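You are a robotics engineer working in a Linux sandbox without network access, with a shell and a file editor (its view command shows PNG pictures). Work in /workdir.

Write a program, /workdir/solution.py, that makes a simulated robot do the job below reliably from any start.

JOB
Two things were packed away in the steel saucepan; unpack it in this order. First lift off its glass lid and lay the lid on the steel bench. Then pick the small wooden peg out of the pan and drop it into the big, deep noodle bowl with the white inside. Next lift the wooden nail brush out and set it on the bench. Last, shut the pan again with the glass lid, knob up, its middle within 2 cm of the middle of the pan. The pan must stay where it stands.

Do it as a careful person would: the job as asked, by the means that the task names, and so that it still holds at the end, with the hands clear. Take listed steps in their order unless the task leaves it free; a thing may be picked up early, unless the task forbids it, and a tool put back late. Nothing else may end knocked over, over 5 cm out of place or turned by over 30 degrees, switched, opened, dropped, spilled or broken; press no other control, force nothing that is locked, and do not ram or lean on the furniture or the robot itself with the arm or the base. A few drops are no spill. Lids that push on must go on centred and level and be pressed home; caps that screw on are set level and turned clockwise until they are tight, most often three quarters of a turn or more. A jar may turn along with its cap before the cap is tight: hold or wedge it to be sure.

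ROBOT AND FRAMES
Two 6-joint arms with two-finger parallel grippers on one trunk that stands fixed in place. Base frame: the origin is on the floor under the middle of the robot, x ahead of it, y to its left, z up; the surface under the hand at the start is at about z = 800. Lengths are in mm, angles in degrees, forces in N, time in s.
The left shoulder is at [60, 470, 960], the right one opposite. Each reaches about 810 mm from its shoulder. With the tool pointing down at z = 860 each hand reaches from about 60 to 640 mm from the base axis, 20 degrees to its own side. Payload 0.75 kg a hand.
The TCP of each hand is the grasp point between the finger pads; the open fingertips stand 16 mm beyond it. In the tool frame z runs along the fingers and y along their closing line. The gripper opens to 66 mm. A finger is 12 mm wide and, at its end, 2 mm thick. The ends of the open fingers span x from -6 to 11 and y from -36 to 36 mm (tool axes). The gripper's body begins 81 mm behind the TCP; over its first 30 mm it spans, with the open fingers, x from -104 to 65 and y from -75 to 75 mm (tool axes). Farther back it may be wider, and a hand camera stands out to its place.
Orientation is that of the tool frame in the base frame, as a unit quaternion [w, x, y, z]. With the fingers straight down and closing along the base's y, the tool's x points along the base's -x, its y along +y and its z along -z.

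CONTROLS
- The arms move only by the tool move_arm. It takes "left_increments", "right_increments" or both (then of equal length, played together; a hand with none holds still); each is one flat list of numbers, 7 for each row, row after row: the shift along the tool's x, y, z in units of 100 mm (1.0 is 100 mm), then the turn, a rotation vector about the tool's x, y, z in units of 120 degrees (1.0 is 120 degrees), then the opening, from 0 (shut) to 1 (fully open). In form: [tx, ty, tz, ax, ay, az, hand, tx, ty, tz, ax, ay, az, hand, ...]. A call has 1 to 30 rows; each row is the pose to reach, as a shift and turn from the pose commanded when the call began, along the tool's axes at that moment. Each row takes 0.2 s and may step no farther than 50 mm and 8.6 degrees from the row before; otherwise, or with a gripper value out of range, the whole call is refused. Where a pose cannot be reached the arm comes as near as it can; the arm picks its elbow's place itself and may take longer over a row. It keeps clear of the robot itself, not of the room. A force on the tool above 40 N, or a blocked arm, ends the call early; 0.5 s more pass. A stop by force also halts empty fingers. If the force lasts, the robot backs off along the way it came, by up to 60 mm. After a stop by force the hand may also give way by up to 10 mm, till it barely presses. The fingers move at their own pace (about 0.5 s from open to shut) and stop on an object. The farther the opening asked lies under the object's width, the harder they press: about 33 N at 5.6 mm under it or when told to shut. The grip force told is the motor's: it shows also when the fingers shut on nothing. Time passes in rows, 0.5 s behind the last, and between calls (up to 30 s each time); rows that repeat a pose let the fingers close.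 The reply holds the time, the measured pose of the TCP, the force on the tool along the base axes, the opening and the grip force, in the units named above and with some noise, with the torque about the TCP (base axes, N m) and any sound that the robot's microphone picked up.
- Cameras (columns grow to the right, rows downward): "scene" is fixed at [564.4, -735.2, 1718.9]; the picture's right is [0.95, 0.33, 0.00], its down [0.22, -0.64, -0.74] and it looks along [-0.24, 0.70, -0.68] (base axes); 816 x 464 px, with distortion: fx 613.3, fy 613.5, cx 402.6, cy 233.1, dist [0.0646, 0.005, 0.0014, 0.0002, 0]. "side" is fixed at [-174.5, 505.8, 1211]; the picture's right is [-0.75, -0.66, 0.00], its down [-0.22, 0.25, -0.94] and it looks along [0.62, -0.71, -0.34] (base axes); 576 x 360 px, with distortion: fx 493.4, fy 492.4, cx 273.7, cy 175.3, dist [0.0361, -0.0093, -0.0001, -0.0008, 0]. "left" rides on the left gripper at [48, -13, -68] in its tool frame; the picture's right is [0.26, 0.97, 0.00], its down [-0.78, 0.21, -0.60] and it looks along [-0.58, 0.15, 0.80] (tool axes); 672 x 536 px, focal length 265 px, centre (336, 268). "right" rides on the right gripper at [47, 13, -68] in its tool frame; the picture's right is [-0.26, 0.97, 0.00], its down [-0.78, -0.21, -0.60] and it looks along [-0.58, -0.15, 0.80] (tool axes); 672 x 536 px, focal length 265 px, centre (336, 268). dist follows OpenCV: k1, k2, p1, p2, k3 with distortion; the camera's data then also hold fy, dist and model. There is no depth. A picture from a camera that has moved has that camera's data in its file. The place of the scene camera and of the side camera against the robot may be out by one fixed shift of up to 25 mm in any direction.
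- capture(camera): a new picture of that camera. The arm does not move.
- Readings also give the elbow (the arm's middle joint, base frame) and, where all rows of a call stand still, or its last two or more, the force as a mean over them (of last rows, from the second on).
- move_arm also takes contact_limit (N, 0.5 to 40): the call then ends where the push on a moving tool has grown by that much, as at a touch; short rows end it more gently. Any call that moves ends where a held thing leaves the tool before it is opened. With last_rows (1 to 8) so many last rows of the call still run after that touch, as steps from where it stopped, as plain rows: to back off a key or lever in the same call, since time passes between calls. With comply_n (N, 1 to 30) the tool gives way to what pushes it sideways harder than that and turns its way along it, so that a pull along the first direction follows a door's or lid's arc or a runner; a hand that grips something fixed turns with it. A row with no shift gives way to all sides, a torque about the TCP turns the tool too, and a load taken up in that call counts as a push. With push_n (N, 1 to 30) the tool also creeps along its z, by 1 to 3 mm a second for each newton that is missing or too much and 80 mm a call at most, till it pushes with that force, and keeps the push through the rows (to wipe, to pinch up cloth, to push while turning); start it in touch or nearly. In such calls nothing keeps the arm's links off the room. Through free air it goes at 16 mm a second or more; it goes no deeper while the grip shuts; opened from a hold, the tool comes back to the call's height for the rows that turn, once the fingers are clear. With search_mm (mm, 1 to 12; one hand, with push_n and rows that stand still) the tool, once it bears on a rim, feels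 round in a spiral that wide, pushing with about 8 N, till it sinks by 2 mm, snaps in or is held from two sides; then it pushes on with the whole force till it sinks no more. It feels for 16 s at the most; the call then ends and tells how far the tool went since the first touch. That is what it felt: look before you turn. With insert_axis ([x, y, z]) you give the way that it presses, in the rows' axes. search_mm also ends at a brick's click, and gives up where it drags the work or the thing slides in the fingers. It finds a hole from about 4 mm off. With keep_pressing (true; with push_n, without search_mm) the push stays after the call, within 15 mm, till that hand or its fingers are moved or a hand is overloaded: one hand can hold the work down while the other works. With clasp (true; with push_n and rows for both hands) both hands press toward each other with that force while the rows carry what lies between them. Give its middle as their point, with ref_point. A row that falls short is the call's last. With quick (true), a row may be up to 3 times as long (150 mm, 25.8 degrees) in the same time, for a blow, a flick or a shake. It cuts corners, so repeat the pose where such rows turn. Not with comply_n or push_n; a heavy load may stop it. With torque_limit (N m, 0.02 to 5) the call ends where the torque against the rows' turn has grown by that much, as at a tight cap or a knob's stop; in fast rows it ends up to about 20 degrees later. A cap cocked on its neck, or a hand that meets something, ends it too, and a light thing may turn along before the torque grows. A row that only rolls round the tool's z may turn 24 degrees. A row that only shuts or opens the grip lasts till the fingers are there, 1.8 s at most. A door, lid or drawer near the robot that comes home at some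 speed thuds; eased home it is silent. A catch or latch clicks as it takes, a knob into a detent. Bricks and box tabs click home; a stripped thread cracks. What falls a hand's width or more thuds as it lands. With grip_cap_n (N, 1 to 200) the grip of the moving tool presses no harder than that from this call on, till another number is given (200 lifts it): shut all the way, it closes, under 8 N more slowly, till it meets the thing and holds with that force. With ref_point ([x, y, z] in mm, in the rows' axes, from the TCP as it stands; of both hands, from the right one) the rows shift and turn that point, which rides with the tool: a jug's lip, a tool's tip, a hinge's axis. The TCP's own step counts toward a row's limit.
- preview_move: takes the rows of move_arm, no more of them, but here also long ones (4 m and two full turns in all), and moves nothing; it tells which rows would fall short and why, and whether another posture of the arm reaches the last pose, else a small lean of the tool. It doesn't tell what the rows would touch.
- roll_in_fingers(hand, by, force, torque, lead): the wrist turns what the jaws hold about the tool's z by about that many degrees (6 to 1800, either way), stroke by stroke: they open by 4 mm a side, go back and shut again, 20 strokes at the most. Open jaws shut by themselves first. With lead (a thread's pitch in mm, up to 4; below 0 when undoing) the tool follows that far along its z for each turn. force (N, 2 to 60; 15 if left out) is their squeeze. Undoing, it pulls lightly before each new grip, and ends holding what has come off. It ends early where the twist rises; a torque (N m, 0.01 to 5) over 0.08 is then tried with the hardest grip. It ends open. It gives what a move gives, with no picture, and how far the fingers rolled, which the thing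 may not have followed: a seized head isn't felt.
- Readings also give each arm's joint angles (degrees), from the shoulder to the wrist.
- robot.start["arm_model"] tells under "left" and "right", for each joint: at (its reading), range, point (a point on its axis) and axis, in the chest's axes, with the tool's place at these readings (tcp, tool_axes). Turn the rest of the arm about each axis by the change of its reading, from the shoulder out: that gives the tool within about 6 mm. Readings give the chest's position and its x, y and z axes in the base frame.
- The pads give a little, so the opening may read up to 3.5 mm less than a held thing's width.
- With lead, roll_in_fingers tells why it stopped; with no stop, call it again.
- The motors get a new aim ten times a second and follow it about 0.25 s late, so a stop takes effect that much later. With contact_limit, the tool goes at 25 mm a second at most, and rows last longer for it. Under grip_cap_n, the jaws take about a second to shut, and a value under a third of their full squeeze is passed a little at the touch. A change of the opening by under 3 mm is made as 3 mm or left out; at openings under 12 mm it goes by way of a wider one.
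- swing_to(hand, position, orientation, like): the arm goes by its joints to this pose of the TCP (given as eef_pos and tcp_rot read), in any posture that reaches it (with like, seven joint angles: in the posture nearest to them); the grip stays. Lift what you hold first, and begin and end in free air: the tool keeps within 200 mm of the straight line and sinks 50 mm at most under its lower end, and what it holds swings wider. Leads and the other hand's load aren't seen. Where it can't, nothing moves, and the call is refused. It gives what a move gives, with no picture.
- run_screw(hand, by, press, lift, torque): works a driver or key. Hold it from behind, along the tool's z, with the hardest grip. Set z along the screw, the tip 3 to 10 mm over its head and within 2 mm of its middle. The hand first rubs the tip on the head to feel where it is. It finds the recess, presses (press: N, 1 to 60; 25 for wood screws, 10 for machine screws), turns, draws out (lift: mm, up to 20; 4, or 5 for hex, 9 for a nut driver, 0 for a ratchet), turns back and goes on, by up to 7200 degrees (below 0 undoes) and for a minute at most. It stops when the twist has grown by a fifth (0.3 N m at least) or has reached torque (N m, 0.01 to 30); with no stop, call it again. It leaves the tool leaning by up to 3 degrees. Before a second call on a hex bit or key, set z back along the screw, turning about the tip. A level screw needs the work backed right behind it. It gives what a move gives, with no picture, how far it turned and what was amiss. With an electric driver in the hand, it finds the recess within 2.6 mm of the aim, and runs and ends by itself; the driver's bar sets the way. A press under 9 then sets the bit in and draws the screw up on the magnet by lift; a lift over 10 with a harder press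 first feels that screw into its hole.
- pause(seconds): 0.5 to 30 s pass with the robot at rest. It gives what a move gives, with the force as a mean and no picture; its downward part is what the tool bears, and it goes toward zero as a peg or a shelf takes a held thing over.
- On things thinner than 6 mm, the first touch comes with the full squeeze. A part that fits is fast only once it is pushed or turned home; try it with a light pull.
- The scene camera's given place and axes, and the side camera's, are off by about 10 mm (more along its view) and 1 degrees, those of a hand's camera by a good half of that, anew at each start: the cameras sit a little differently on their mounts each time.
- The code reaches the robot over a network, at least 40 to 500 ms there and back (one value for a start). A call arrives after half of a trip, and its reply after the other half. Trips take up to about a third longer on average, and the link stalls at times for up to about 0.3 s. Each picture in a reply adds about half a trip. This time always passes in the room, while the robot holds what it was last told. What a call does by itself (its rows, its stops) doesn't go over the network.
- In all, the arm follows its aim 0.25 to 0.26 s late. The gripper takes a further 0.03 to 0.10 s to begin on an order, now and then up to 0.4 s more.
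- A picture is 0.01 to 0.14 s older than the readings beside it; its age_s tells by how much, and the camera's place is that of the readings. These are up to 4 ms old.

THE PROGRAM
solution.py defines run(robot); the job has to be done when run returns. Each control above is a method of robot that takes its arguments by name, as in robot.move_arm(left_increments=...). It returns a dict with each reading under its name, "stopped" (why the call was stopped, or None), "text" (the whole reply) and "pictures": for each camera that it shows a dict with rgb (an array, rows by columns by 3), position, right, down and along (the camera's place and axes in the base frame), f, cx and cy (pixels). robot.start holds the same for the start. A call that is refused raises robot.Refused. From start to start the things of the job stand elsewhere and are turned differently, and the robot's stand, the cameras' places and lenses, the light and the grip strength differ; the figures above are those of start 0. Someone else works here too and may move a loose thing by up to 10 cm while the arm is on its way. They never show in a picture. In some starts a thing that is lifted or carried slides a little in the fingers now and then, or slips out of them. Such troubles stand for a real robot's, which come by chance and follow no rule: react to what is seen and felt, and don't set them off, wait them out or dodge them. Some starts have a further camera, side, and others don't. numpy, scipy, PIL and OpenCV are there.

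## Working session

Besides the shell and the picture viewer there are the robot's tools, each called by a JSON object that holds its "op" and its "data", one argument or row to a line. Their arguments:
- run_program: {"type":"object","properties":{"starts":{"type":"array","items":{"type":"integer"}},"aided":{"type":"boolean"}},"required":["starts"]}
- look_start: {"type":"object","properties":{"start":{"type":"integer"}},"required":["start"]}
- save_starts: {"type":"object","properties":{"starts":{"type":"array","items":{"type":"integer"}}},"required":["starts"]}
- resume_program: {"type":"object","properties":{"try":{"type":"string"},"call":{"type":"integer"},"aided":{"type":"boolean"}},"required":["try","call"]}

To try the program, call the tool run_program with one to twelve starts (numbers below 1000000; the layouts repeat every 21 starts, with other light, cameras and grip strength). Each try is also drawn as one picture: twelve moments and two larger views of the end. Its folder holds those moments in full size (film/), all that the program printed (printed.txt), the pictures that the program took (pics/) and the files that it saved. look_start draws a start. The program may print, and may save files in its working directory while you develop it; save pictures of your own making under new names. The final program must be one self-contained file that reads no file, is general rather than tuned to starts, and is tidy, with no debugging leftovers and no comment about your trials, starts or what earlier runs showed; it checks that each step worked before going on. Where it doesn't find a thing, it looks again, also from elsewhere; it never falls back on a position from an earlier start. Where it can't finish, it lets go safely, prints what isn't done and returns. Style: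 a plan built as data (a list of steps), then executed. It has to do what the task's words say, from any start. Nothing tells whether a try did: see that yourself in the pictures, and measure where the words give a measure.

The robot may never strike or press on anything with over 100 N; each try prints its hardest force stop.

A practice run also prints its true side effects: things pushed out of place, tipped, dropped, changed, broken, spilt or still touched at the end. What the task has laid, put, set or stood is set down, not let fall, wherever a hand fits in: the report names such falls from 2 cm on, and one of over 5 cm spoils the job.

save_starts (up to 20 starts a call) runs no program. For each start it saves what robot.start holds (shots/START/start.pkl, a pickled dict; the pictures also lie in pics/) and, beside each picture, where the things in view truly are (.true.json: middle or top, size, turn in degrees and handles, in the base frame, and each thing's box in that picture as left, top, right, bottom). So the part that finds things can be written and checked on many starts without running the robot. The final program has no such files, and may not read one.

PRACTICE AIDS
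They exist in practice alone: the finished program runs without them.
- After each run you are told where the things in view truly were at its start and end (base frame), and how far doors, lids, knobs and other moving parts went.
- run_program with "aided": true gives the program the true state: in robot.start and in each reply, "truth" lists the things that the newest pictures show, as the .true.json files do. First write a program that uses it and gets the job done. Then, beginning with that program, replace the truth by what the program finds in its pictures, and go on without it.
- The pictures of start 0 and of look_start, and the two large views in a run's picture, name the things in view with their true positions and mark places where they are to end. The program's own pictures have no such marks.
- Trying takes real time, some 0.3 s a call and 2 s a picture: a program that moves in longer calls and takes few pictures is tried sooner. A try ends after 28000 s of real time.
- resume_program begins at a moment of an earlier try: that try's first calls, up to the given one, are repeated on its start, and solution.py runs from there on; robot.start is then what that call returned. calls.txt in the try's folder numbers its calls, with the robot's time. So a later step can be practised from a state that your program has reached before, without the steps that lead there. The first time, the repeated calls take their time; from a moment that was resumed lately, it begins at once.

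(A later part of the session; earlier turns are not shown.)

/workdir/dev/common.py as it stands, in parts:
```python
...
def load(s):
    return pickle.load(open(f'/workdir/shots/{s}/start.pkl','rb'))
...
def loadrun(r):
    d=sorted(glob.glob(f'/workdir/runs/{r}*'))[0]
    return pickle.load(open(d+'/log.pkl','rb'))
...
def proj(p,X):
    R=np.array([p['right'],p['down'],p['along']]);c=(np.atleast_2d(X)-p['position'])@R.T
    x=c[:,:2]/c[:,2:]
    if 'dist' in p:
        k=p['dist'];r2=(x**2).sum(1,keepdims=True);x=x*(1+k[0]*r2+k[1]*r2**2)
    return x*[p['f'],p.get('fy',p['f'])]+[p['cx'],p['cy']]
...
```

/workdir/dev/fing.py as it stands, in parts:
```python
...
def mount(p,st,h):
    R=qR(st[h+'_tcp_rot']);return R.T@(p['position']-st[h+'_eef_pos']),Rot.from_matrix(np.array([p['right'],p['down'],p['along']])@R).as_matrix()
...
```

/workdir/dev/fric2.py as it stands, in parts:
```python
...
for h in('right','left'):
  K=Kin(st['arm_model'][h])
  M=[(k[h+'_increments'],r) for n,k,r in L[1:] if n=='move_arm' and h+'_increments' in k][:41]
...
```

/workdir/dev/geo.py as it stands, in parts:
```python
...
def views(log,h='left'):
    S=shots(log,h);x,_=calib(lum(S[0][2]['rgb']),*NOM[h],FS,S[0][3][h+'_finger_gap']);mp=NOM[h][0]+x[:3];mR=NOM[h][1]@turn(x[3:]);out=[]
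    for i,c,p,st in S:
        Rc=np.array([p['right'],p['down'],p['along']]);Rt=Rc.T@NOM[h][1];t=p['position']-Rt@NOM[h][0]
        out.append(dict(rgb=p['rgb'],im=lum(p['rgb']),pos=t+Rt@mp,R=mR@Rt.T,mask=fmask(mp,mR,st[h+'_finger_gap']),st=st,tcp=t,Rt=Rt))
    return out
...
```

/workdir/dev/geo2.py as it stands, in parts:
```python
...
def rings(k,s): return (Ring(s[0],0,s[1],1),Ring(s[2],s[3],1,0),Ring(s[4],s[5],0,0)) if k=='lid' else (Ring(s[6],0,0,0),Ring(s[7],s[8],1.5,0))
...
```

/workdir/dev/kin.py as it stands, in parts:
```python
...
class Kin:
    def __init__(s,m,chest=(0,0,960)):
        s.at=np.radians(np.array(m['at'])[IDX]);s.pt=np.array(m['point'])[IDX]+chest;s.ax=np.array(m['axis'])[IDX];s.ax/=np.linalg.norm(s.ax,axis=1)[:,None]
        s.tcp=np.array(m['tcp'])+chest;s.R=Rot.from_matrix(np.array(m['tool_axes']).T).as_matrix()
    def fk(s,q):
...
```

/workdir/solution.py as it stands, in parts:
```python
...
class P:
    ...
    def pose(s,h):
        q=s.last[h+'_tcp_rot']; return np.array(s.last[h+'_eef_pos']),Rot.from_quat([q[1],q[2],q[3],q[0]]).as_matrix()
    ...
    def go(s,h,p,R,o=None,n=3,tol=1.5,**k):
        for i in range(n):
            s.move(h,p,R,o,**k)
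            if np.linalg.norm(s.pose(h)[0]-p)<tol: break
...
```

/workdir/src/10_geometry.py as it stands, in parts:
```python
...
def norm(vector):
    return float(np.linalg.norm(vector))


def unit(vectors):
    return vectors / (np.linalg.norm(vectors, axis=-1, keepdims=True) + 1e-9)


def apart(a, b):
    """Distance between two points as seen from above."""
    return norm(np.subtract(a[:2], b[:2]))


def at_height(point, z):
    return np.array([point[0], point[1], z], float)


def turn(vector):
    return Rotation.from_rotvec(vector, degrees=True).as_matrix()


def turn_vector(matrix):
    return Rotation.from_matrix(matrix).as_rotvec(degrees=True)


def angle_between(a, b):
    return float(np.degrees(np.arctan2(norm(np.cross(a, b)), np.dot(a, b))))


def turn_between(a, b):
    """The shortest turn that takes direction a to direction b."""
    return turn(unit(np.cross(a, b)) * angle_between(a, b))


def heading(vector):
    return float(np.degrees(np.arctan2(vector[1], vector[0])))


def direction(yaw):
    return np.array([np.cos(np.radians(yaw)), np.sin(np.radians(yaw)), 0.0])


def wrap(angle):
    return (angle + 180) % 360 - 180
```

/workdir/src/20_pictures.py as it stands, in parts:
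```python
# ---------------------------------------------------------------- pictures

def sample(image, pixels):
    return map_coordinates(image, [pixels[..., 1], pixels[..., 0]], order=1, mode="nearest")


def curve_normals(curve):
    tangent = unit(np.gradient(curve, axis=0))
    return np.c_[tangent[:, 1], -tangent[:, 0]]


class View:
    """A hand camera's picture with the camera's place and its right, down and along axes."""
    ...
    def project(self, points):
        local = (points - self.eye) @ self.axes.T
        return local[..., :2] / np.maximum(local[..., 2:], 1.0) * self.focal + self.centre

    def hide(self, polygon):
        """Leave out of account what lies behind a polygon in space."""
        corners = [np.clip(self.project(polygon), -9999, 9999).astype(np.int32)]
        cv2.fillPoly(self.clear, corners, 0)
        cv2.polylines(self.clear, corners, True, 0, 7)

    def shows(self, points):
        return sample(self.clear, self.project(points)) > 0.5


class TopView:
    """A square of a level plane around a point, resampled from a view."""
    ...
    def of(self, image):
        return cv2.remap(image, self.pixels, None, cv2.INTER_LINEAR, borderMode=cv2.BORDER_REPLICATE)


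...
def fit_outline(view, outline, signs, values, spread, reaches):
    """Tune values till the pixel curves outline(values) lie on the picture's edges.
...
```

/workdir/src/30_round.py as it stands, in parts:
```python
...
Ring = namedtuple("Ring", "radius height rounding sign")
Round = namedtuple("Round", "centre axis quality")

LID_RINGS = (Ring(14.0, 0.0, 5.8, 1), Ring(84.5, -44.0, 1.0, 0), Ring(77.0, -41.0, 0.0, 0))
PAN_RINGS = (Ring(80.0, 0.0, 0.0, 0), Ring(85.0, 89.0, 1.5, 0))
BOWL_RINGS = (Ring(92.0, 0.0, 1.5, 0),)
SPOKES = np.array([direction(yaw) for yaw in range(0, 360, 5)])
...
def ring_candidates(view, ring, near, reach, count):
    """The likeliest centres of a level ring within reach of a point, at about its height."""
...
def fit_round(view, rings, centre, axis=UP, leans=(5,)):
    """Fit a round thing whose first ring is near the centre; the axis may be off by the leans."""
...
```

View /workdir/v/a.png

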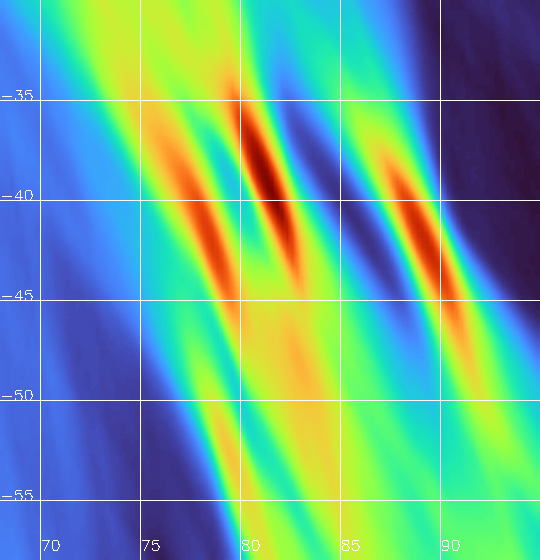

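```bash
cd /workdir/src; python3 - <<'E'
s=open('30_round.py').read()
s=s.replace('''Round = namedtuple("Round", "centre axis quality")
''','').replace('Round(','Sighting(')
s=s.replace('LID_RINGS = (Ring(14.0, 0.0, 5.8, 1), Ring(84.5, -44.0, 1.0, 0), Ring(77.0, -41.0, 0.0, 0))','LID_RINGS = (Ring(14.0, 0.0, 6.1, 1), Ring(89.3, -42.0, 0.0, 0), Ring(81.3, -38.8, 0.0, 0))')
s=s.replace('PAN_RINGS = (Ring(80.0, 0.0, 0.0, 0), Ring(85.0, 89.0, 1.5, 0))','PAN_RINGS = (Ring(82.3, 0.0, 0.0, 0), Ring(87.3, 87.2, 1.5, 0))')
s=s.rstrip()+'''


def find_round(view, rings, near, reach, axis=UP, leans=(5,)):
    """Fits of a round thing within reach of a point, the best first."""
    fits = [fit_round(view, rings, centre, axis, leans) for centre in ring_candidates(view, rings[0], near, reach, 3)]
    return sorted(fits, key=lambda fit: -fit.quality)


def is_white_inside(view, bowl):
    inside = np.vstack([bowl.centre + radius * SPOKES for radius in (40, 55, 70, 82)])
    light = sample(view.light, view.project(inside[view.shows(inside)]))
    return len(light) > 60 and np.percentile(light, 25) > np.log(165)


'''
open('30_round.py','w').write(s)
s=open('20_pictures.py').read()
s=s.replace('''def sample(image''','''# Where a thing was seen, which way it points, and how well the picture fits it (0 to 1).
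Sighting = namedtuple("Sighting", "centre axis quality")


def sample(image''',1)
open('20_pictures.py','w').write(s)
E
cat > 40_wood.py <<'E'
# ---------------------------------------------------------------- wooden things and free bench

Bar = namedtuple("Bar", "length width height")

PEG = Bar(72.0, 14.0, 10.0)
BRUSH = Bar(95.0, 36.0, 34.0)


def bar_scores(warmth, clear, length, width):
    """How well a bar along the rows, warmer in colour than all around it, fits at each cell."""
    def mean(image, along, across):
        return cv2.blur(image, (int(along) | 1, int(across) | 1))

    def contrast(inner, outer, seen, shift, axis):
        return np.tanh((inner - np.roll(outer, shift, axis)) / 0.2) * seen * np.roll(seen, shift, axis)

    inner, beside, gap = mean(warmth, 3, width - 1), mean(warmth, 3, 3), round(width / 2 + 3.5)
    sides = np.minimum(*(contrast(inner, beside, clear, way * gap, 0) for way in (1, -1)))
    beyond = mean(np.maximum(sides, 0), length / 4, 1)
    gap = round(0.7 * length)
    return mean(sides, length, 1) - 0.4 * (np.roll(beyond, gap, 1) + np.roll(beyond, -gap, 1))


def find_bar(view, bar, near, reach):
    """The best fit of a wooden bar whose top is within reach of a point, at about its height.

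    Its axis points to its more solid end: for the peg, its jaws.
    """
    top = TopView(view, near, reach + bar.length, 1.0)
    warmth, clear = top.of(view.warmth), top.clear.astype(np.float32)
    allowed = np.linalg.norm(top.points - near, axis=2) <= reach
    middle = (len(warmth) - 1) / 2

    def fit(yaw):
        warp = cv2.getRotationMatrix2D((middle, middle), yaw, 1.0)
        scores = allowed * bar_scores(*(cv2.warpAffine(image, warp, image.shape) for image in (warmth, clear)),
                                      bar.length, bar.width)
        row, column = np.unravel_index(scores.argmax(), scores.shape)
        centre = near + (column - middle) * direction(yaw) + (row - middle) * direction(yaw + 90)
        return Sighting(centre, direction(yaw), float(scores.max()))

    rough = max(map(fit, range(0, 180, 6)), key=lambda found: found.quality)
    best = max(map(fit, heading(rough.axis) + np.arange(-4, 5)), key=lambda found: found.quality)
    half = np.outer(np.linspace(0.15, 0.4, 12) * bar.length, best.axis)
    ahead, behind = (sample(view.warmth, view.project(best.centre + way * half)).mean() for way in (1, -1))
    return best if ahead > behind else best._replace(axis=-best.axis)


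def bench_room(view, middle, reach):
    """Points of the bench around the middle, and the radius of bare bench about each."""
    cell = 2.0
    top = TopView(view, at_height(middle, BENCH_Z), reach, cell)
    edges = np.zeros(view.light.shape, np.uint8)
    for channel, gain in ((view.light, 1000), (view.warmth, 1500)):
        smooth = cv2.GaussianBlur(channel, (0, 0), 1.0)
        down, right = np.gradient(gain * (smooth - cv2.GaussianBlur(channel, (0, 0), 6.0)))
        edges |= cv2.Canny(right.astype(np.int16), down.astype(np.int16), 18, 40, L2gradient=True)
    _, labels, stats, _ = cv2.connectedComponentsWithStats(edges)
    long_enough = stats[:, 2:4].max(axis=1) > 20 * view.focal / (view.eye[2] - BENCH_Z)
    edges = cv2.dilate(edges * long_enough[labels], np.ones((7, 7)))
    bare = ((top.of(edges) == 0) & top.clear).astype(np.uint8)
    count, labels, stats, _ = cv2.connectedComponentsWithStats(cv2.morphologyEx(bare, cv2.MORPH_OPEN, np.ones((13, 13))))
    if count > 1:
        bare = (labels == 1 + stats[1:, cv2.CC_STAT_AREA].argmax()).astype(np.uint8)
    return top.points, cell * cv2.distanceTransform(np.pad(bare, 1), cv2.DIST_L2, 5)[1:-1, 1:-1]


E
cat > 50_arm.py <<'E'
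# ---------------------------------------------------------------- arms

class Setback(Exception):
    """An attempt went wrong in a way that another attempt may mend."""


class Unfinished(Exception):
    """A step cannot be done."""


FULL_GAP = 66.0
TIP = np.array([2.5, 0.0, 16.0])  # between the fingertips, in the tool frame
WRIST = np.array([0.0, 0.0, -200.0])
WRIST_REACH = 550.0  # farther from the shoulder, joint friction reads as a large force
DOWN = np.diag([-1.0, 1.0, -1.0])
JOINTS = [0, 1, 3, 4, 5, 6]
JOINT_LAG = np.radians([0.05, 0.65, 0.45, 0.1, 0.25, 0.15])  # by which friction holds a joint back


def hand_rotation(yaw, pointing=-UP):
    """The tool turned by yaw from closing along y, then leant till it points the given way."""
    return turn_between(-UP, pointing) @ turn([0, 0, yaw]) @ DOWN


def hand_yaw(rotation):
    return heading(-turn_between(rotation[:, 2], -UP) @ rotation[:, 0])


def on_fingers(points, gap):
    """Points given from one finger's inner face, placed on each of the fingers in the tool frame."""
    return [(np.array(points, float) + [0, gap / 2, 0]) * [1, side, 1] for side in (-1, 1)]


def finger_edges(gap):
    """The edges of the fingers that stand out against the background in the hand's camera."""
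    ends = [[[13.8, 14.5, -14], [7.3, 2.5, 16]], [[7.3, 0, 16], [-2.3, 0, 16]], [[-2.3, 0, 16], [-16, 3.7, -24]]]
    return [np.linspace(*edge, count)[1:-1] for finger in on_fingers(ends, gap)
            for edge, count in zip(finger, (26, 11, 26))]


def finger_shadows(gap):
    return on_fingers([[16, 19, -25], [7.3, 2.5, 16], [7.3, 0, 16], [-2.3, 0, 16],
                       [-26, 6, -54], [10, 50, -60], [22, 40, -40]], gap)


def hand_hull(gap):
    """Points on the outside of the fingers, the gripper's body, its bracket and its camera."""
    fingers = on_fingers([[7, 3, 16], [-3, 3, 16], [14, 15, -14], [-13, 15, -14], [-13, 0, -14], [21, 26, -45],
                          [-23, 26, -45], [22, 28, -62], [-25, 28, -62], [22, 28, -78], [-25, 28, -78]], gap)
    body = on_fingers([[30, 75, -81], [0, 75, -81], [-30, 75, -81], [-70, 25, -85], [-104, 25, -95],
                       [56, 22, -64], [65, 22, -81]], 0)
    return np.vstack(fingers + body)


class Arm:
    """One arm with its gripper and camera."""

    def __init__(self, robot, side):
        self.robot, self.side = robot, side
        start, model = robot.start, robot.start["arm_model"][side]
        chest = np.array(start["chest position"])
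        self.pivots = np.array(model["point"])[JOINTS] + chest
        self.hinges = unit(np.array(model["axis"])[JOINTS])
        self.home = np.array(model["tcp"]) + chest, Rotation.from_matrix(np.transpose(model["tool_axes"])).as_matrix()
        self.shoulder = self.pivots[1]
        self.outward = np.sign(self.shoulder[1])
        self.joints, self.lag = np.zeros(6), np.zeros(6)
        self.read(start)
        self.gap_asked = min(self.gap, FULL_GAP)
        self.holding = False
        mirror = np.diag([1.0, self.outward, 1.0])
        axes = [[0.2562, 0.9666, 0.0], [-0.7757, 0.2054, -0.5968], [-0.5769, 0.153, 0.8024]]
        self.stated_mount = (mirror @ [47.6, -12.7, -68.0],
                             np.diag([self.outward, 1.0, 1.0]) @ Rotation.from_matrix(axes).as_matrix() @ mirror)
        self.mount, self.mount_quality = self.stated_mount, 0.0
        if side in start["pictures"]:
            self.calibrate(start["pictures"][side])

    # Kinematics, with the joint angles counted from those at the start.

    def pose_at(self, joints):
        rotation, shift, hinges, pivots = np.eye(3), np.zeros(3), [], []
        for hinge, pivot, bend in zip(self.hinges, self.pivots, turn(self.hinges * np.degrees(joints)[:, None])):
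            hinges.append(rotation @ hinge)
            pivots.append(rotation @ pivot + shift)
            rotation, shift = rotation @ bend, shift + rotation @ (pivot - bend @ pivot)
        position = rotation @ self.home[0] + shift
        jacobian = np.hstack([np.cross(hinges, position - np.array(pivots)), hinges]).T
        return position, rotation @ self.home[1], jacobian

    def joints_for(self, position, rotation, joints):
        for _ in range(6):
            here, turned, jacobian = self.pose_at(joints)
            miss = np.r_[position - here, np.radians(turn_vector(rotation @ turned.T))]
            joints = joints + np.clip(np.linalg.lstsq(jacobian, miss, rcond=None)[0], -0.2, 0.2)
        return joints

    def bearing(self, point):
        return heading(point - self.shoulder)

    def overreach(self, positions, rotations):
        return np.linalg.norm(positions + rotations @ WRIST - self.shoulder, axis=-1) - WRIST_REACH

    # Moving.

    def read(self, reply):
        self.position = np.array(reply[f"{self.side}_eef_pos"], float)
        self.rotation = Rotation.from_quat(np.roll(reply[f"{self.side}_tcp_rot"], -1)).as_matrix()
        self.force = np.array(reply[f"{self.side}_ft_force"], float)
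        self.gap = reply[f"{self.side}_finger_gap"]
        self.joints = self.joints_for(self.position, self.rotation, self.joints)

    def aim(self):
        """The pose that the arm is being told to hold."""
        return self.pose_at(self.joints + self.lag)[:2]

    def play(self, aims):
        """Command a list of poses, one for each row."""
        position, rotation = self.aim()
        for first in range(0, len(aims), 30):
            rows = [[*(rotation.T @ (there - position) / 100), *(turn_vector(rotation.T @ turned) / 120),
                     self.gap_asked / FULL_GAP] for there, turned in aims[first:first + 30]]
            reply = self.robot.move_arm(**{f"{self.side}_increments": np.ravel(rows).tolist()})
            position, rotation = aims[first:first + 30][-1]
            self.read(reply)
            self.lag = self.joints_for(position, rotation, self.joints) - self.joints
            if reply["stopped"] or any("out of reach" in name for name in reply):
                self.lag = np.zeros(6)
            if reply["stopped"]:
                raise Setback(reply["stopped"])

    def move(self, position, rotation=None, speed=200.0):
        """Go in a straight line, leading each joint by what friction will hold it back."""
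        rotation = self.rotation if rotation is None else rotation
        yaws = [self.bearing(place) + wrap(hand_yaw(turned) - self.bearing(place))
                for place, turned in ((self.position, self.rotation), (position, rotation))]
        swing = abs(yaws[1] - yaws[0]) + angle_between(self.rotation[:, 2], rotation[:, 2])
        count = int(np.ceil(1.25 * max(norm(position - self.position) / (0.2 * speed), swing / 6.5, 0.1)))
        joints, lag, run, aims = self.joints, self.lag, np.zeros(6), []
        for time in np.arange(1, count + 1) / count:
            share = time * (0.5 + 1.5 * time - time ** 2)
            pointing = unit(self.rotation[:, 2] * (1 - share) + rotation[:, 2] * share)
            step = self.joints_for(self.position + share * (position - self.position),
                                   hand_rotation(yaws[0] + share * (yaws[1] - yaws[0]), pointing), joints) - joints
            way = np.sign(step)
            needed = way * np.clip(way * lag, JOINT_LAG, JOINT_LAG + 0.012)
            lag = lag + np.clip((needed - lag) * np.minimum(abs(step) / 0.003, 1), -0.025, 0.025)
            run = np.where(run * step > 0, run + step, step)
            joints = joints + step
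            aims.append(self.pose_at(joints + lag)[:2])
        self.play(aims + aims[-1:])
        sliding = np.sign(run) * (run + self.joints - joints) > 0.004
        self.lag = np.where(sliding, np.sign(run) * JOINT_LAG, self.lag)

    def settle(self, position, rotation=None, speed=200.0, within=2.0):
        """Move, and correct till the readings agree."""
        rotation = self.rotation if rotation is None else rotation
        for _ in range(4):
            self.move(position, rotation, speed)
            if norm(position - self.position) <= within:
                break

    def nudge(self, shift):
        position, rotation = self.aim()
        self.play([(position + shift, rotation)] * 2)

    def touch_down(self, travel):
        """Sink in short steps till the hand stalls on something, then ease off. Tells whether it did."""
        step = 2.5
        heights, forces = [self.position[2]], [self.force[2]]
        while heights[0] - heights[-1] < travel and len(heights) * step < travel + 30:
            self.nudge(-step * UP)
            heights.append(self.position[2])
            forces.append(self.force[2])
            if len(heights) > 2:
                stall = 2 * step - (heights[-3] - heights[-1])
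                if forces[-1] > 22 or (stall > 2.5 and forces[-1] > max(10, forces[-3] + 4)):
                    self.nudge(max(stall, step) * UP)
                    return True
        return False

    def set_gap(self, gap):
        self.gap_asked = min(gap, FULL_GAP)
        self.play([self.aim()] * 3)

    # Seeing.

    def calibrate(self, picture):
        """Find how the camera sits on the hand from where the open fingers show in its picture."""
        if self.gap < FULL_GAP - 2 or self.mount_quality > 0.95:
            return
        eye, axes = self.stated_mount
        view, edges, signs = View(picture, eye, axes), finger_edges(self.gap), np.repeat([1, -1], 3)
        outward = np.vstack([3 * sign * curve_normals(view.project(edge)) for edge, sign in zip(edges, signs)])
        shifts = np.array(list(product(np.arange(-18, 18.1, 1.5), repeat=3)))
        pixels = view.project(np.vstack(edges) - shifts[:, None])
        contrast = np.clip(sample(view.light, pixels + outward) - sample(view.light, pixels - outward), -0.4, 0.4)

        def outline(values):
            return [view.project(eye + (edge - eye - values[:3]) @ turn(values[3:]).T) for edge in edges]

        values, met = fit_outline(view, outline, signs, [*shifts[contrast.mean(axis=1).argmax()], 0, 0, 0],
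                                  (30, 30, 30, 1.5, 1.5, 1.5), (8, 5, 3, 2))
        if met.mean() > max(self.mount_quality, 0.6):
            self.mount, self.mount_quality = (eye + values[:3], axes @ turn(values[3:])), met.mean()

    def look(self):
        picture = self.robot.capture(camera=self.side)["pictures"][self.side]
        self.calibrate(picture)
        stated = Rotation.from_matrix([picture["right"], picture["down"], picture["along"]]).as_matrix()
        rotation = stated.T @ self.stated_mount[1]
        position = picture["position"] - rotation @ self.stated_mount[0]
        view = View(picture, position + rotation @ self.mount[0], self.mount[1] @ rotation.T)
        for shadow in finger_shadows(self.gap):
            view.hide(position + shadow @ rotation.T)
        return view


E
cat > 60_job.py <<'E'
# ---------------------------------------------------------------- the job

PAN_FLOOR_Z = BENCH_Z + 9
PAN_DEPTH = 90.0
BOWL_RIM_Z = BENCH_Z + 85
KNOB_OVER_FOOT = 53.0
KNOB_OVER_PAN_FLOOR = 135.5
TRAVEL_Z = BENCH_Z + 190  # at this height an empty hand clears all that stands on the bench's front
DROP_REACH = 715.0
ATTEMPTS = 6

BARS = {"peg": PEG, "brush": BRUSH}

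# The opening to come down with, how deep the fingertips go under the sighted point, the gaps
# that the thing leaves when held, how far its foot is under that point, and the room it needs.
Grip = namedtuple("Grip", "opening depth gaps foot room")
GRIPS = {"lid": Grip(FULL_GAP, 16.0, (30, 44), KNOB_OVER_FOOT, 105.0),
         "peg": Grip(32.0, 10.0, (5, 21), PEG.height, 48.0),
         "brush": Grip(54.0, 22.0, (24, 42), BRUSH.height, 68.0)}

# An upright cylinder that the hand must keep off; into a hollow one it may reach from above.
Obstacle = namedtuple("Obstacle", "top radius hollow")


def clearance(points, target, obstacle):
    """Distance of the points from an obstacle, below zero where they cut into it."""
    out = np.linalg.norm(points[..., :2] - obstacle.top[:2], axis=-1) - obstacle.radius
    if obstacle.hollow and apart(target, obstacle.top) < obstacle.radius - 8:
        out = -8 - out
    over = points[..., 2] - obstacle.top[2]
    return np.hypot(np.maximum(out, 0), np.maximum(over, 0)) + np.minimum(np.maximum(out, over), 0)


class Job:
    """What has been seen of the things, and the actions that the plan is made of."""

    def __init__(self, robot):
        self.robot = robot
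        self.arms = [Arm(robot, "left"), Arm(robot, "right")]
        self.seen = {}

    # Choosing arms and poses.

    def nearest_arm(self, point):
        return min(self.arms, key=lambda arm: apart(arm.shoulder, point))

    def other_arm(self, arm):
        return self.arms[1 - self.arms.index(arm)]

    def obstacles(self, but):
        found = []
        for name, (centre, axis, _) in self.seen.items():
            if name == but:
                continue
            if name == "pan":
                found.append(Obstacle(centre + PAN_DEPTH * axis, 89, True))
            elif name == "bowl":
                found.append(Obstacle(centre, 95, True))
            elif name == "lid":
                found += [Obstacle(centre + 6 * axis, 20, False), Obstacle(centre - 28 * axis, 90, False)]
            elif name == "brush":
                found += [Obstacle(centre + along * axis, 17, False) for along in (-30, -15, 0, 15, 30)]
        return found

    def hand_pose(self, arm, name, tip, yaws, rise, slant=1.0):
        """The handiest tool pose with the fingertips at a point, and its cost.

        It keeps off the other things, leans little, and is in reach also when raised by rise.
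        Slant weighs the cost of one fingertip standing higher than the other.
        """
        bearing = arm.bearing(tip)
        leans = np.array([lean * direction(bearing - 90 + way) for lean in range(0, 51, 4)
                          for way in (range(0, 360, 20) if 0 < lean < 30 else [0])])
        upright = np.array([hand_rotation(yaw) for yaw in yaws])
        rotations = turn(leans)[:, None] @ upright
        positions = tip - rotations @ TIP
        hull = positions[..., None, :] + hand_hull(GRIPS[name].opening) @ rotations.swapaxes(-1, -2)
        twist = abs(wrap(np.array(yaws) - bearing))
        cost = (np.linalg.norm(leans, axis=1)[:, None] / 10 + twist / 120 + np.maximum(twist - 150, 0)
                + slant * 8 * abs(rotations[..., 2, 1])
                + np.maximum(arm.overreach(positions + rise * UP, rotations), 0) / 2)
        crowding = [np.maximum(10 - clearance(hull, tip, obstacle).min(axis=-1), 0) for obstacle in self.obstacles(name)]
        cost += np.max(crowding, axis=0, initial=0) ** 2 / 12
        best = np.unravel_index(cost.argmin(), cost.shape)
        return positions[best], rotations[best], cost[best]

    # Getting about.

    def rise(self, arm, height=TRAVEL_Z, speed=150.0):
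        """Go straight up, and near the top draw in as far as the arm's reach demands."""
        if arm.position[2] < height - 8:
            above = at_height(arm.position, height)
            inward = 1.2 * max(arm.overreach(above, arm.rotation) - 10, 0) * direction(arm.bearing(above))
            if norm(inward) > 0 and arm.position[2] < BENCH_Z + 110:
                arm.move(at_height(above, BENCH_Z + 130), speed=speed)
            arm.settle(above - inward, speed=speed, within=8)

    def park(self, arm):
        rest = np.array([250.0, arm.shoulder[1], BENCH_Z + 290])
        if apart(arm.position, rest) > 30:
            self.rise(arm)
            arm.move(rest, DOWN)

    def look_at(self, arm, point, distance):
        """Take a picture with the tool aimed at a point from a distance, as upright as it reaches."""
        self.park(self.other_arm(arm))
        for lean in range(0, 51, 3):
            rotation = turn(lean * direction(arm.bearing(point) - 90)) @ DOWN
            position = point - distance * rotation[:, 2]
            position[2] = max(position[2], TRAVEL_Z)
            if arm.overreach(position, rotation) <= 0:
                break
        self.rise(arm)
        if not arm.holding:
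            arm.gap_asked = FULL_GAP
        if norm(position - arm.position) > 15 or norm(turn_vector(rotation @ arm.rotation.T)) > 6:
            arm.move(position, rotation)
        return arm.look()

    # Finding things.

    def floor_under(self, point):
        """The height of what a small thing at this place lies on."""
        pan, bowl = self.seen.get("pan"), self.seen.get("bowl")
        if pan and apart(point, pan.centre) < 84:
            return pan.centre[2] - np.dot(pan.axis[:2], (point - pan.centre)[:2])
        if bowl and apart(point, bowl.centre) < 60:
            return BENCH_Z + 15
        return BENCH_Z

    def spot(self, view, name, near, reach):
        """Look for a thing in a picture, within reach of a place. Notes and returns what is found."""
        if name == "lid":
            fits = [fit for z in (PAN_FLOOR_Z + KNOB_OVER_PAN_FLOOR, BENCH_Z + KNOB_OVER_FOOT) if z < view.eye[2] - 70
                    for fit in find_round(view, LID_RINGS, at_height(near, z), reach)]
        elif name == "pan":
            fits = find_round(view, PAN_RINGS, at_height(near, PAN_FLOOR_Z), reach)
        elif name == "bowl":
            fits = [fit for fit in find_round(view, BOWL_RINGS, at_height(near, BOWL_RIM_Z), reach, leans=())
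                    if is_white_inside(view, fit)]
        else:
            fits = [find_bar(view, BARS[name], at_height(near, self.floor_under(near) + BARS[name].height - 2), reach)]
        best = max(fits, key=lambda fit: fit.quality, default=None)
        if best is None or best.quality < (0.3 if name in BARS else 0.55):
            return None
        self.seen[name] = best
        return best

    def locate(self, name):
        """Find a thing: first where it was last seen, then all along the bench."""
        places = [np.array([x, y, BENCH_Z]) for x in (370, 460) for y in (150, -150, 380, -380, 0, 580, -580)]
        if name in self.seen:
            last = self.seen[name].centre
            places = [last] + sorted(places, key=lambda place: apart(place, last))
        elif "pan" in self.seen:
            places.sort(key=lambda place: apart(place, self.seen["pan"].centre) < 120)
        for number, place in enumerate(places):
            close = number == 0 and name in self.seen
            view = self.look_at(self.nearest_arm(place), place, 170 if close else 320)
            if self.spot(view, name, place, 140 if close else 220):
                return self.seen[name]
        raise Unfinished(f"the {name} is nowhere to be seen")

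    def free_spots(self, arm, middle, room):
        """Bare places on the bench around the middle, with the room to spare at each."""
        points, radii = bench_room(self.look_at(arm, at_height(middle, BENCH_Z), 330), middle, 330)
        points, radii = points[::5, ::5].reshape(-1, 3), radii[::5, ::5].ravel()
        for obstacle in self.obstacles(None):
            radii = np.minimum(radii, np.linalg.norm((points - obstacle.top)[:, :2], axis=1) - obstacle.radius)
        return points[radii >= room], radii[radii >= room] - room

    def bench_spot(self, arm, name):
        """A bare place for a thing near the pan, well within the arm's reach."""
        pan = self.seen["pan"].centre
        for ahead, aside in ((50, 280), (70, 400), (90, 200), (50, -150)):
            points, spare = self.free_spots(arm, pan + [ahead, aside * arm.outward, 0], GRIPS[name].room)
            choices = [(apart(point, pan) - 4 * min(extra, 25), tuple(point)) for point, extra in zip(points, spare)
                       if apart(point, arm.shoulder) < 500 and point[0] > pan[0]]
            if choices:
                return np.array(min(choices)[1])
        raise Unfinished(f"the bench has no room for the {name}")

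    def relay_spot(self, giver, taker):
        """A bare place where one arm can lay the peg down for the other, and its yaw there."""
        for ahead in (30, 90):
            points, spare = self.free_spots(taker, np.array([self.seen["pan"].centre[0] + ahead, 0, 0]), GRIPS["peg"].room)
            choices = []
            for point, extra in list(zip(points, spare))[::2]:
                if max(apart(point, arm.shoulder) for arm in self.arms) < 660:
                    yaw = taker.bearing(point)
                    cost = (self.hand_pose(giver, "peg", point, (yaw, yaw + 180), 110, slant=0.3)[2]
                            + self.hand_pose(taker, "peg", point, (yaw,), 110)[2])
                    choices.append((cost - min(extra, 25) / 6, tuple(point), yaw))
            if choices:
                return np.array(min(choices)[1]), min(choices)[2]
        raise Unfinished("the bench has no room to pass the peg from hand to hand")

    def place_of(self, name):
        """Look for a thing and tell where it is: in or on the pan, in the bowl or on the bench."""
        thing, pan, bowl = self.locate(name), self.seen["pan"], self.seen["bowl"]
        if name == "lid":
            seat = pan.centre + KNOB_OVER_PAN_FLOOR * pan.axis
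            if apart(thing.centre, seat) < 12 and abs(thing.centre[2] - seat[2]) < 8:
                return "pan"
            level = angle_between(thing.axis, UP) < 10
            return "bench" if level and thing.centre[2] < BENCH_Z + KNOB_OVER_FOOT + 12 else None
        if apart(thing.centre, pan.centre) < 84:
            return "pan"
        return "bowl" if apart(thing.centre, bowl.centre) < 60 else "bench"

    # Handling things.

    def grasp_pose(self, arm, name):
        thing = self.seen[name]
        tip = thing.centre - GRIPS[name].depth * UP
        if name == "lid":
            return self.hand_pose(arm, name, tip, (0, -45, 45, -90, 90), 60)[:2]
        if name == "peg":
            tip = tip + 5 * thing.axis
        return self.hand_pose(arm, name, tip + 2 * UP, heading(thing.axis) + np.array([0, 180]), 110)[:2]

    def check_hold(self, arm, name):
        least, most = GRIPS[name].gaps
        if not least <= arm.gap <= most:
            raise Setback(f"the {name} is not in the fingers")

    def pick(self, arm, name):
        """Come down on a thing, looking again at each stage, and grip it."""
        grip = GRIPS[name]
        self.park(self.other_arm(arm))
        self.rise(arm)
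        position, rotation = self.grasp_pose(arm, name)
        arm.gap_asked = grip.opening
        for height, reach in ((max(BENCH_Z + 150 - position[2], 85), 130), (grip.depth + 28, 40)):
            for _ in range(4):
                arm.settle(position + height * UP, rotation, within=3)
                view = arm.look()
                if name != "lid" and reach > 100 and apart(position, self.seen["pan"].centre) < 100:
                    self.spot(view, "pan", self.seen["pan"].centre, 40)
                if not self.spot(view, name, self.seen[name].centre, reach):
                    raise Setback(f"the {name} is no longer where it was")
                before, (position, rotation) = position, self.grasp_pose(arm, name)
                if apart(before, position) < height / 8:
                    break
        arm.settle(position + (grip.depth + 10) * UP, rotation, speed=60, within=1.5)
        if name == "peg":
            arm.move(position + 7 * UP, rotation, speed=30)
            arm.touch_down(22)
        else:
            arm.settle(position, rotation, speed=50, within=2.5)
        arm.set_gap(0)
        self.check_hold(arm, name)
        arm.holding = True
        if name == "peg":
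            arm.move(arm.position + 5 * UP - 6 * self.seen[name].axis, speed=30)

    def carry(self, arm, name, position, rotation):
        """Take the held thing over the pan's rim and on to above a place."""
        height = PAN_FLOOR_Z + PAN_DEPTH + 42 + max(GRIPS[name].foot - GRIPS[name].depth, 15)
        self.rise(arm, height, speed=100)
        self.check_hold(arm, name)
        arm.settle(at_height(position, height), rotation, speed=150, within=6)
        self.check_hold(arm, name)

    def let_go(self, arm, name):
        self.seen[name] = self.seen[name]._replace(centre=arm.position + arm.rotation @ TIP + GRIPS[name].depth * UP)
        arm.holding = False
        arm.set_gap(GRIPS[name].opening)
        self.rise(arm, max(TRAVEL_Z, arm.position[2] + 45))

    def set_down(self, arm, name, position, rotation):
        """Lower the held thing till it rests at about the given tool pose, and let go."""
        arm.move(position + 14 * UP, rotation, speed=90)
        touched = arm.touch_down(35)
        self.check_hold(arm, name)
        if not touched:
            raise Setback(f"the {name} met nothing to rest on")
        self.let_go(arm, name)

    def put_on_bench(self, arm, name, spot=None, yaws=(0, -45, 45, -90, 90)):
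        spot = self.bench_spot(arm, name) if spot is None else spot
        self.pick(arm, name)
        grip = GRIPS[name]
        position, rotation, _ = self.hand_pose(arm, name, spot + (grip.foot - grip.depth) * UP, yaws, 135, slant=0.3)
        self.carry(arm, name, position, rotation)
        self.set_down(arm, name, position, rotation)

    def drop_pose(self, arm, name):
        bowl = self.seen["bowl"].centre
        short = np.clip(apart(bowl, arm.shoulder) - 620, 0, 25) * direction(arm.bearing(bowl))
        poses = [self.hand_pose(arm, name, at_height(bowl - short, BOWL_RIM_Z + height), (arm.bearing(bowl),), 60 - height)
                 for height in (-25, -10, 5, 20)]
        return min(enumerate(poses), key=lambda pose: pose[1][2] + 0.3 * pose[0])[1][:2]

    def put_in_bowl(self, arm, name):
        bowl, thing = self.seen["bowl"].centre, self.seen[name].centre
        taker = self.nearest_arm(bowl)
        if apart(thing, self.seen["pan"].centre) > 84 and apart(thing, taker.shoulder) < 680:
            arm = taker
        if apart(bowl, arm.shoulder) > DROP_REACH:
            spot, yaw = self.relay_spot(arm, taker)
            self.put_on_bench(arm, name, spot, (yaw, yaw + 180))
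            return
        self.pick(arm, name)
        for _ in range(4):
            self.carry(arm, name, *self.drop_pose(arm, name))
            bowl = self.seen["bowl"].centre
            if not self.spot(arm.look(), "bowl", bowl, 130):
                raise Setback("the bowl is no longer where it was")
            if apart(bowl, self.seen["bowl"].centre) < 25:
                break
        arm.settle(*self.drop_pose(arm, name), speed=100, within=6)
        self.check_hold(arm, name)
        self.let_go(arm, name)
        self.seen[name] = self.seen[name]._replace(centre=at_height(self.seen["bowl"].centre, BENCH_Z + 60))

    def put_on_pan(self, arm, name):
        self.locate("pan")
        self.pick(arm, name)
        pan = self.seen["pan"]
        position, rotation, _ = self.hand_pose(arm, name, pan.centre + (KNOB_OVER_PAN_FLOOR - TIP[2]) * pan.axis, (0,), 60)
        self.carry(arm, name, position, rotation)
        for _ in range(4):
            view = arm.look()
            lid = fit_round(view, LID_RINGS, arm.position + arm.rotation @ [TIP[0], 0, 0], -arm.rotation[:, 2])
            pan = self.spot(view, "pan", pan.centre, 40) or pan
            miss = pan.centre + PAN_DEPTH * pan.axis - (lid.centre - (KNOB_OVER_PAN_FLOOR - PAN_DEPTH) * lid.axis)
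            print("held lid", arm.rotation.T @ (lid.centre - arm.position), lid.axis, lid.quality, "miss", miss)
            position = arm.position + miss
            if norm(miss[:2]) < 3:
                break
            arm.settle(position + 30 * UP, rotation, speed=60, within=1.5)
        self.set_down(arm, name, position, rotation)

    def recover(self, name):
        """After a setback, leave the hands empty and in free air."""
        for arm in self.arms:
            if arm.holding:
                arm.set_gap(0)
                if arm.gap > 4:
                    arm.touch_down(arm.position[2] - BENCH_Z)
                self.let_go(arm, name)
            elif arm.gap_asked == 0:
                arm.set_gap(GRIPS[name].opening)
            self.rise(arm)

    # The actions of the plan.

    def survey(self):
        """Find the shut pan and the bowl."""
        lid = self.locate("lid")
        self.seen["pan"] = lid._replace(centre=lid.centre - KNOB_OVER_PAN_FLOOR * lid.axis)
        self.locate("bowl")

    def bring(self, name, goal):
        """Move a thing till it is seen at its goal."""
        put = {"bench": self.put_on_bench, "bowl": self.put_in_bowl, "pan": self.put_on_pan}[goal]
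        for _ in range(ATTEMPTS):
            try:
                if self.place_of(name) == goal:
                    return
                put(self.nearest_arm(self.seen[name].centre), name)
            except Setback as setback:
                print(f"Trying again: {setback}")
                self.recover(name)
        if self.place_of(name) != goal:
            raise Unfinished(f"the {name} could not be brought to the {goal}")

    def withdraw(self):
        for arm in self.arms:
            self.park(arm)


Step = namedtuple("Step", "words action arguments")

PLAN = [
    Step("find the pan and the bowl", Job.survey, ()),
    Step("lay the lid on the bench", Job.bring, ("lid", "bench")),
    Step("drop the peg into the bowl", Job.bring, ("peg", "bowl")),
    Step("set the nail brush on the bench", Job.bring, ("brush", "bench")),
    Step("shut the pan with the lid", Job.bring, ("lid", "pan")),
    Step("take the hands clear", Job.withdraw, ()),
]


def run(robot):
    job = Job(robot)
    for number, step in enumerate(PLAN):
        try:
            step.action(job, *step.arguments)
        except (Unfinished, Setback, robot.Refused) as trouble:
            print(f"Stopped: {trouble}")
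            print("Not done: " + "; ".join(left.words for left in PLAN[number:]))
            job.withdraw()
            return
        print(f"Done: {step.words}")
E
cd ..; cat > dev/tail.py <<'E'


# ======== development wrapper
import pickle, traceback, sys, io
np.set_printoptions(precision=2, suppress=True, linewidth=200)
_NAMES={'lid':'saucepan lid','pan':'saucepan','peg':'bag peg','brush':'nail brush','bowl':'noodle bowl'}
class _Spy:
    def __init__(s,r):
        s.r=r;s.start=r.start;s.Refused=r.Refused;s.log=[('start',{},r.start)];s.T={};s.t=r.start.get('time',0);s.spots=[];s.views=[];s.note(r.start)
    def note(s,r):
        for t in r.get('truth') or []: s.T[t['name']]=t
        s.t=r.get('time',s.t)
    def __getattr__(s,n):
        def f(**k):
            r=getattr(s.r,n)(**k);s.log.append((n,k,{a:b for a,b in r.items() if a!='pictures'}));s.note(r)
            for l in r['text'].split('\n'):
                if not l.startswith(('left_','right_','time','chest','taken','stops so','left joints','right joints')): print('   !!',s.t,l[:260])
            return r
        return f
def _true(T,name):
    t=T.get(_NAMES[name])
    if not t: return None
    if name=='lid': return np.array(t['handles'][0])+[0,0,1]
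    c=np.array(t['centre'])
    if name=='pan': return at_height(c-79.6*direction(t['yaw']),809)
    if name=='peg': return np.array(T["bag peg's sprung half"]['pivot'])+[0,0,3]-2*direction(t['yaw']+90)
    if name=='bowl': return at_height(c,885)
    return c+[0,0,15]
_run=run
def run(robot):
    spy=_Spy(robot);out=io.StringIO();so=sys.stdout;sys.stdout=out
    def wrapm(cls,n,after=None,before=None):
        f=getattr(cls,n)
        def g(*a,**k):
            if before: before(*a,**k)
            r=f(*a,**k)
            if after: after(r,*a,**k)
            return r
        setattr(cls,n,g)
    def vinit(r,v,pic,*a): v.raw=pic['rgb']
    wrapm(View,'__init__',vinit)
    def look(v,arm,*a):
        v.n=len(spy.views);spy.views.append(dict(png=cv2.imencode('.png',v.raw)[1],eye=v.eye,axes=v.axes,clear=np.packbits(v.clear>.5),side=arm.side,pos=arm.position,rot=arm.rotation,gap=arm.gap,holding=arm.holding,T=dict(spy.T),t=spy.t))
    wrapm(Arm,'look',look)
    def spot(r,job,v,name,near,reach,*a,**k):
        t=_true(spy.T,name);spy.spots.append((v.n,name,near,reach,r and tuple(r),{a:tuple(b) for a,b in job.seen.items()}))
        print('  %.0fs v%d spot'%(spy.t,v.n),name,'eye',v.eye.round(),*(['NONE true',t] if r is None else [r.centre.round(1),r.axis,'q%.2f'%r.quality,'' if t is None else 'err %s'%(r.centre-t).round(1)]))
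    wrapm(Job,'spot',spot)
    wrapm(Arm,'move',lambda r,a,p,*x,**k:print('      mv',a.side[0],'%.0fs'%spy.t,np.round(p),'miss',(a.position-p).round(1),'yaw %.0f lean %.0f'%(hand_yaw(a.rotation),angle_between(a.rotation[:,2],-UP)),'F',a.force,'gap',a.gap))
    wrapm(Arm,'nudge',lambda r,a,s:print('      nd',s,a.position,'F',a.force,'gap',a.gap))
    wrapm(Arm,'touch_down',lambda r,a,*x,**k:print('  touch',r,a.position))
    wrapm(Arm,'set_gap',lambda r,a,g,*x,**k:print('  gap',g,'->',a.gap,a.position,'yaw %.0f lean %.0f'%(hand_yaw(a.rotation),angle_between(a.rotation[:,2],-UP)),'F',a.force))
    for n in('bench_spot','relay_spot','place_of'): wrapm(Job,n,lambda r,*a,n=n,**k:print('  v%d'%(len(spy.views)-1),n,r))
    wrapm(Job,'withdraw',lambda r,j:print('mounts',[((a.mount[0]-a.stated_mount[0]).round(1),round(float(a.mount_quality),2)) for a in j.arms]))
    if '_hook' in globals(): _hook(spy,wrapm)
    try: _run(spy)
    except Exception: print('CRASH',traceback.format_exc())
    finally:
        sys.stdout=so;open('trace.txt','w').write(out.getvalue())
        pickle.dump(dict(log=spy.log[1:],views=spy.views,spots=spy.spots),open('dev.pkl','wb'))
        print('\n'.join(l[:200] for l in out.getvalue().split('\n') if l.startswith(('CRASH','Trying','Stopped','Not done'))))
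E
cat > build.sh <<'E'
#!/bin/bash
# build.sh final | dev [hook]
cd /workdir; cat src/*.py > dev/sol.py
if [ "$1" = final ]; then cp dev/sol.py solution.py; else cat dev/sol.py dev/tail.py $2 > solution.py; fi
python3 -c "import ast;ast.parse(open('solution.py').read())"
E
chmod +x build.sh; ./build.sh dev; wc -l dev/sol.py; cd dev; python3 - <<'E'
from common import *
import sol,time,geo
np.set_printoptions(precision=2,suppress=True)
class R: start=load(2)
t=time.time();J=sol.Job(R);print(time.time()-t,[(a.mount[0]-a.stated_mount[0],a.mount_quality,a.joints) for a in J.arms])
b=geo.views(loadrun('004'))
def mk(v):
    w=sol.View(dict(rgb=v['rgb'],f=264.9,cx=336,cy=268),v['pos'],v['R']);w.clear*=v['mask'];return w
for i,n,near in[(1,'lid',(370,150)),(10,'lid',(370,380)),(29,'lid',(370,380)),(11,'pan',(370,150)),(11,'peg',(330,150)),(11,'brush',(330,150)),(14,'peg',(300,150)),(22,'brush',(350,150)),(28,'brush',(370,550)),(18,'bowl',(350,-150))]:
    t=time.time();print(i,n,J.spot(mk(b[i]),n,np.array([*near,800.]),140),round(time.time()-t,2))
t=time.time();print(J.grasp_pose(J.arms[0],'peg'),time.time()-t)
E
```

```text
917 dev/sol.py
0.6860141754150391 [(array([-1.21,  3.39,  6.03]), np.float64(1.0), array([ 0.,  0., -0., -0.,  0., -0.])), (array([-7.15, -2.78,  6.45]), np.float64(0.8947368421052632), array([ 0.,  0., -0.,  0.,  0., -0.]))]
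1 lid Sighting(centre=array([319.13, 157.83, 943.09]), axis=array([-0.03, -0.02,  1.  ]), quality=np.float64(0.888888888888889)) 0.63
10 lid Sighting(centre=array([363.53, 366.98, 852.45]), axis=array([0.03, 0.  , 1.  ]), quality=np.float64(0.8935185185185186)) 0.71
29 lid Sighting(centre=array([367.36, 367.98, 853.25]), axis=array([0.04, 0.  , 1.  ]), quality=np.float64(0.8820025277912087)) 0.36
11 pan Sighting(centre=array([322.63, 161.12, 808.3 ]), axis=array([-0.02, -0.03,  1.  ]), quality=np.float64(0.9756944444444444)) 0.24
11 peg Sighting(centre=array([297.2 , 161.57, 816.15]), axis=array([ 1.  , -0.02,  0.  ]), quality=0.68002849817276) 0.17
11 brush Sighting(centre=array([342.34, 159.58, 840.15]), axis=array([-0.03, -1.  , -0.  ]), quality=0.7688210010528564) 0.21
14 peg Sighting(centre=array([305.  , 156.  , 815.47]), axis=array([1., 0., 0.]), quality=0.6665868759155273) 0.15
22 brush Sighting(centre=array([351.07, 153.98, 840.6 ]), axis=array([-0.02, -1.  , -0.  ]), quality=0.8802832365036011) 0.21
28 brush Sighting(centre=array([355.98, 549.24, 832.  ]), axis=array([ 1.  , -0.02,  0.  ]), quality=0.8682461977005005) 0.2
18 bowl Sighting(centre=array([ 331.35, -154.3 ,  881.58]), axis=array([ 0.01, -0.  ,  1.  ]), quality=np.float64(0.9736842105263158)) 0.23
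(array([312.5 , 156.  , 823.47]), array([[-1.,  0.,  0.],
       [ 0.,  1.,  0.],
       [ 0.,  0., -1.]])) 0.004377603530883789
```

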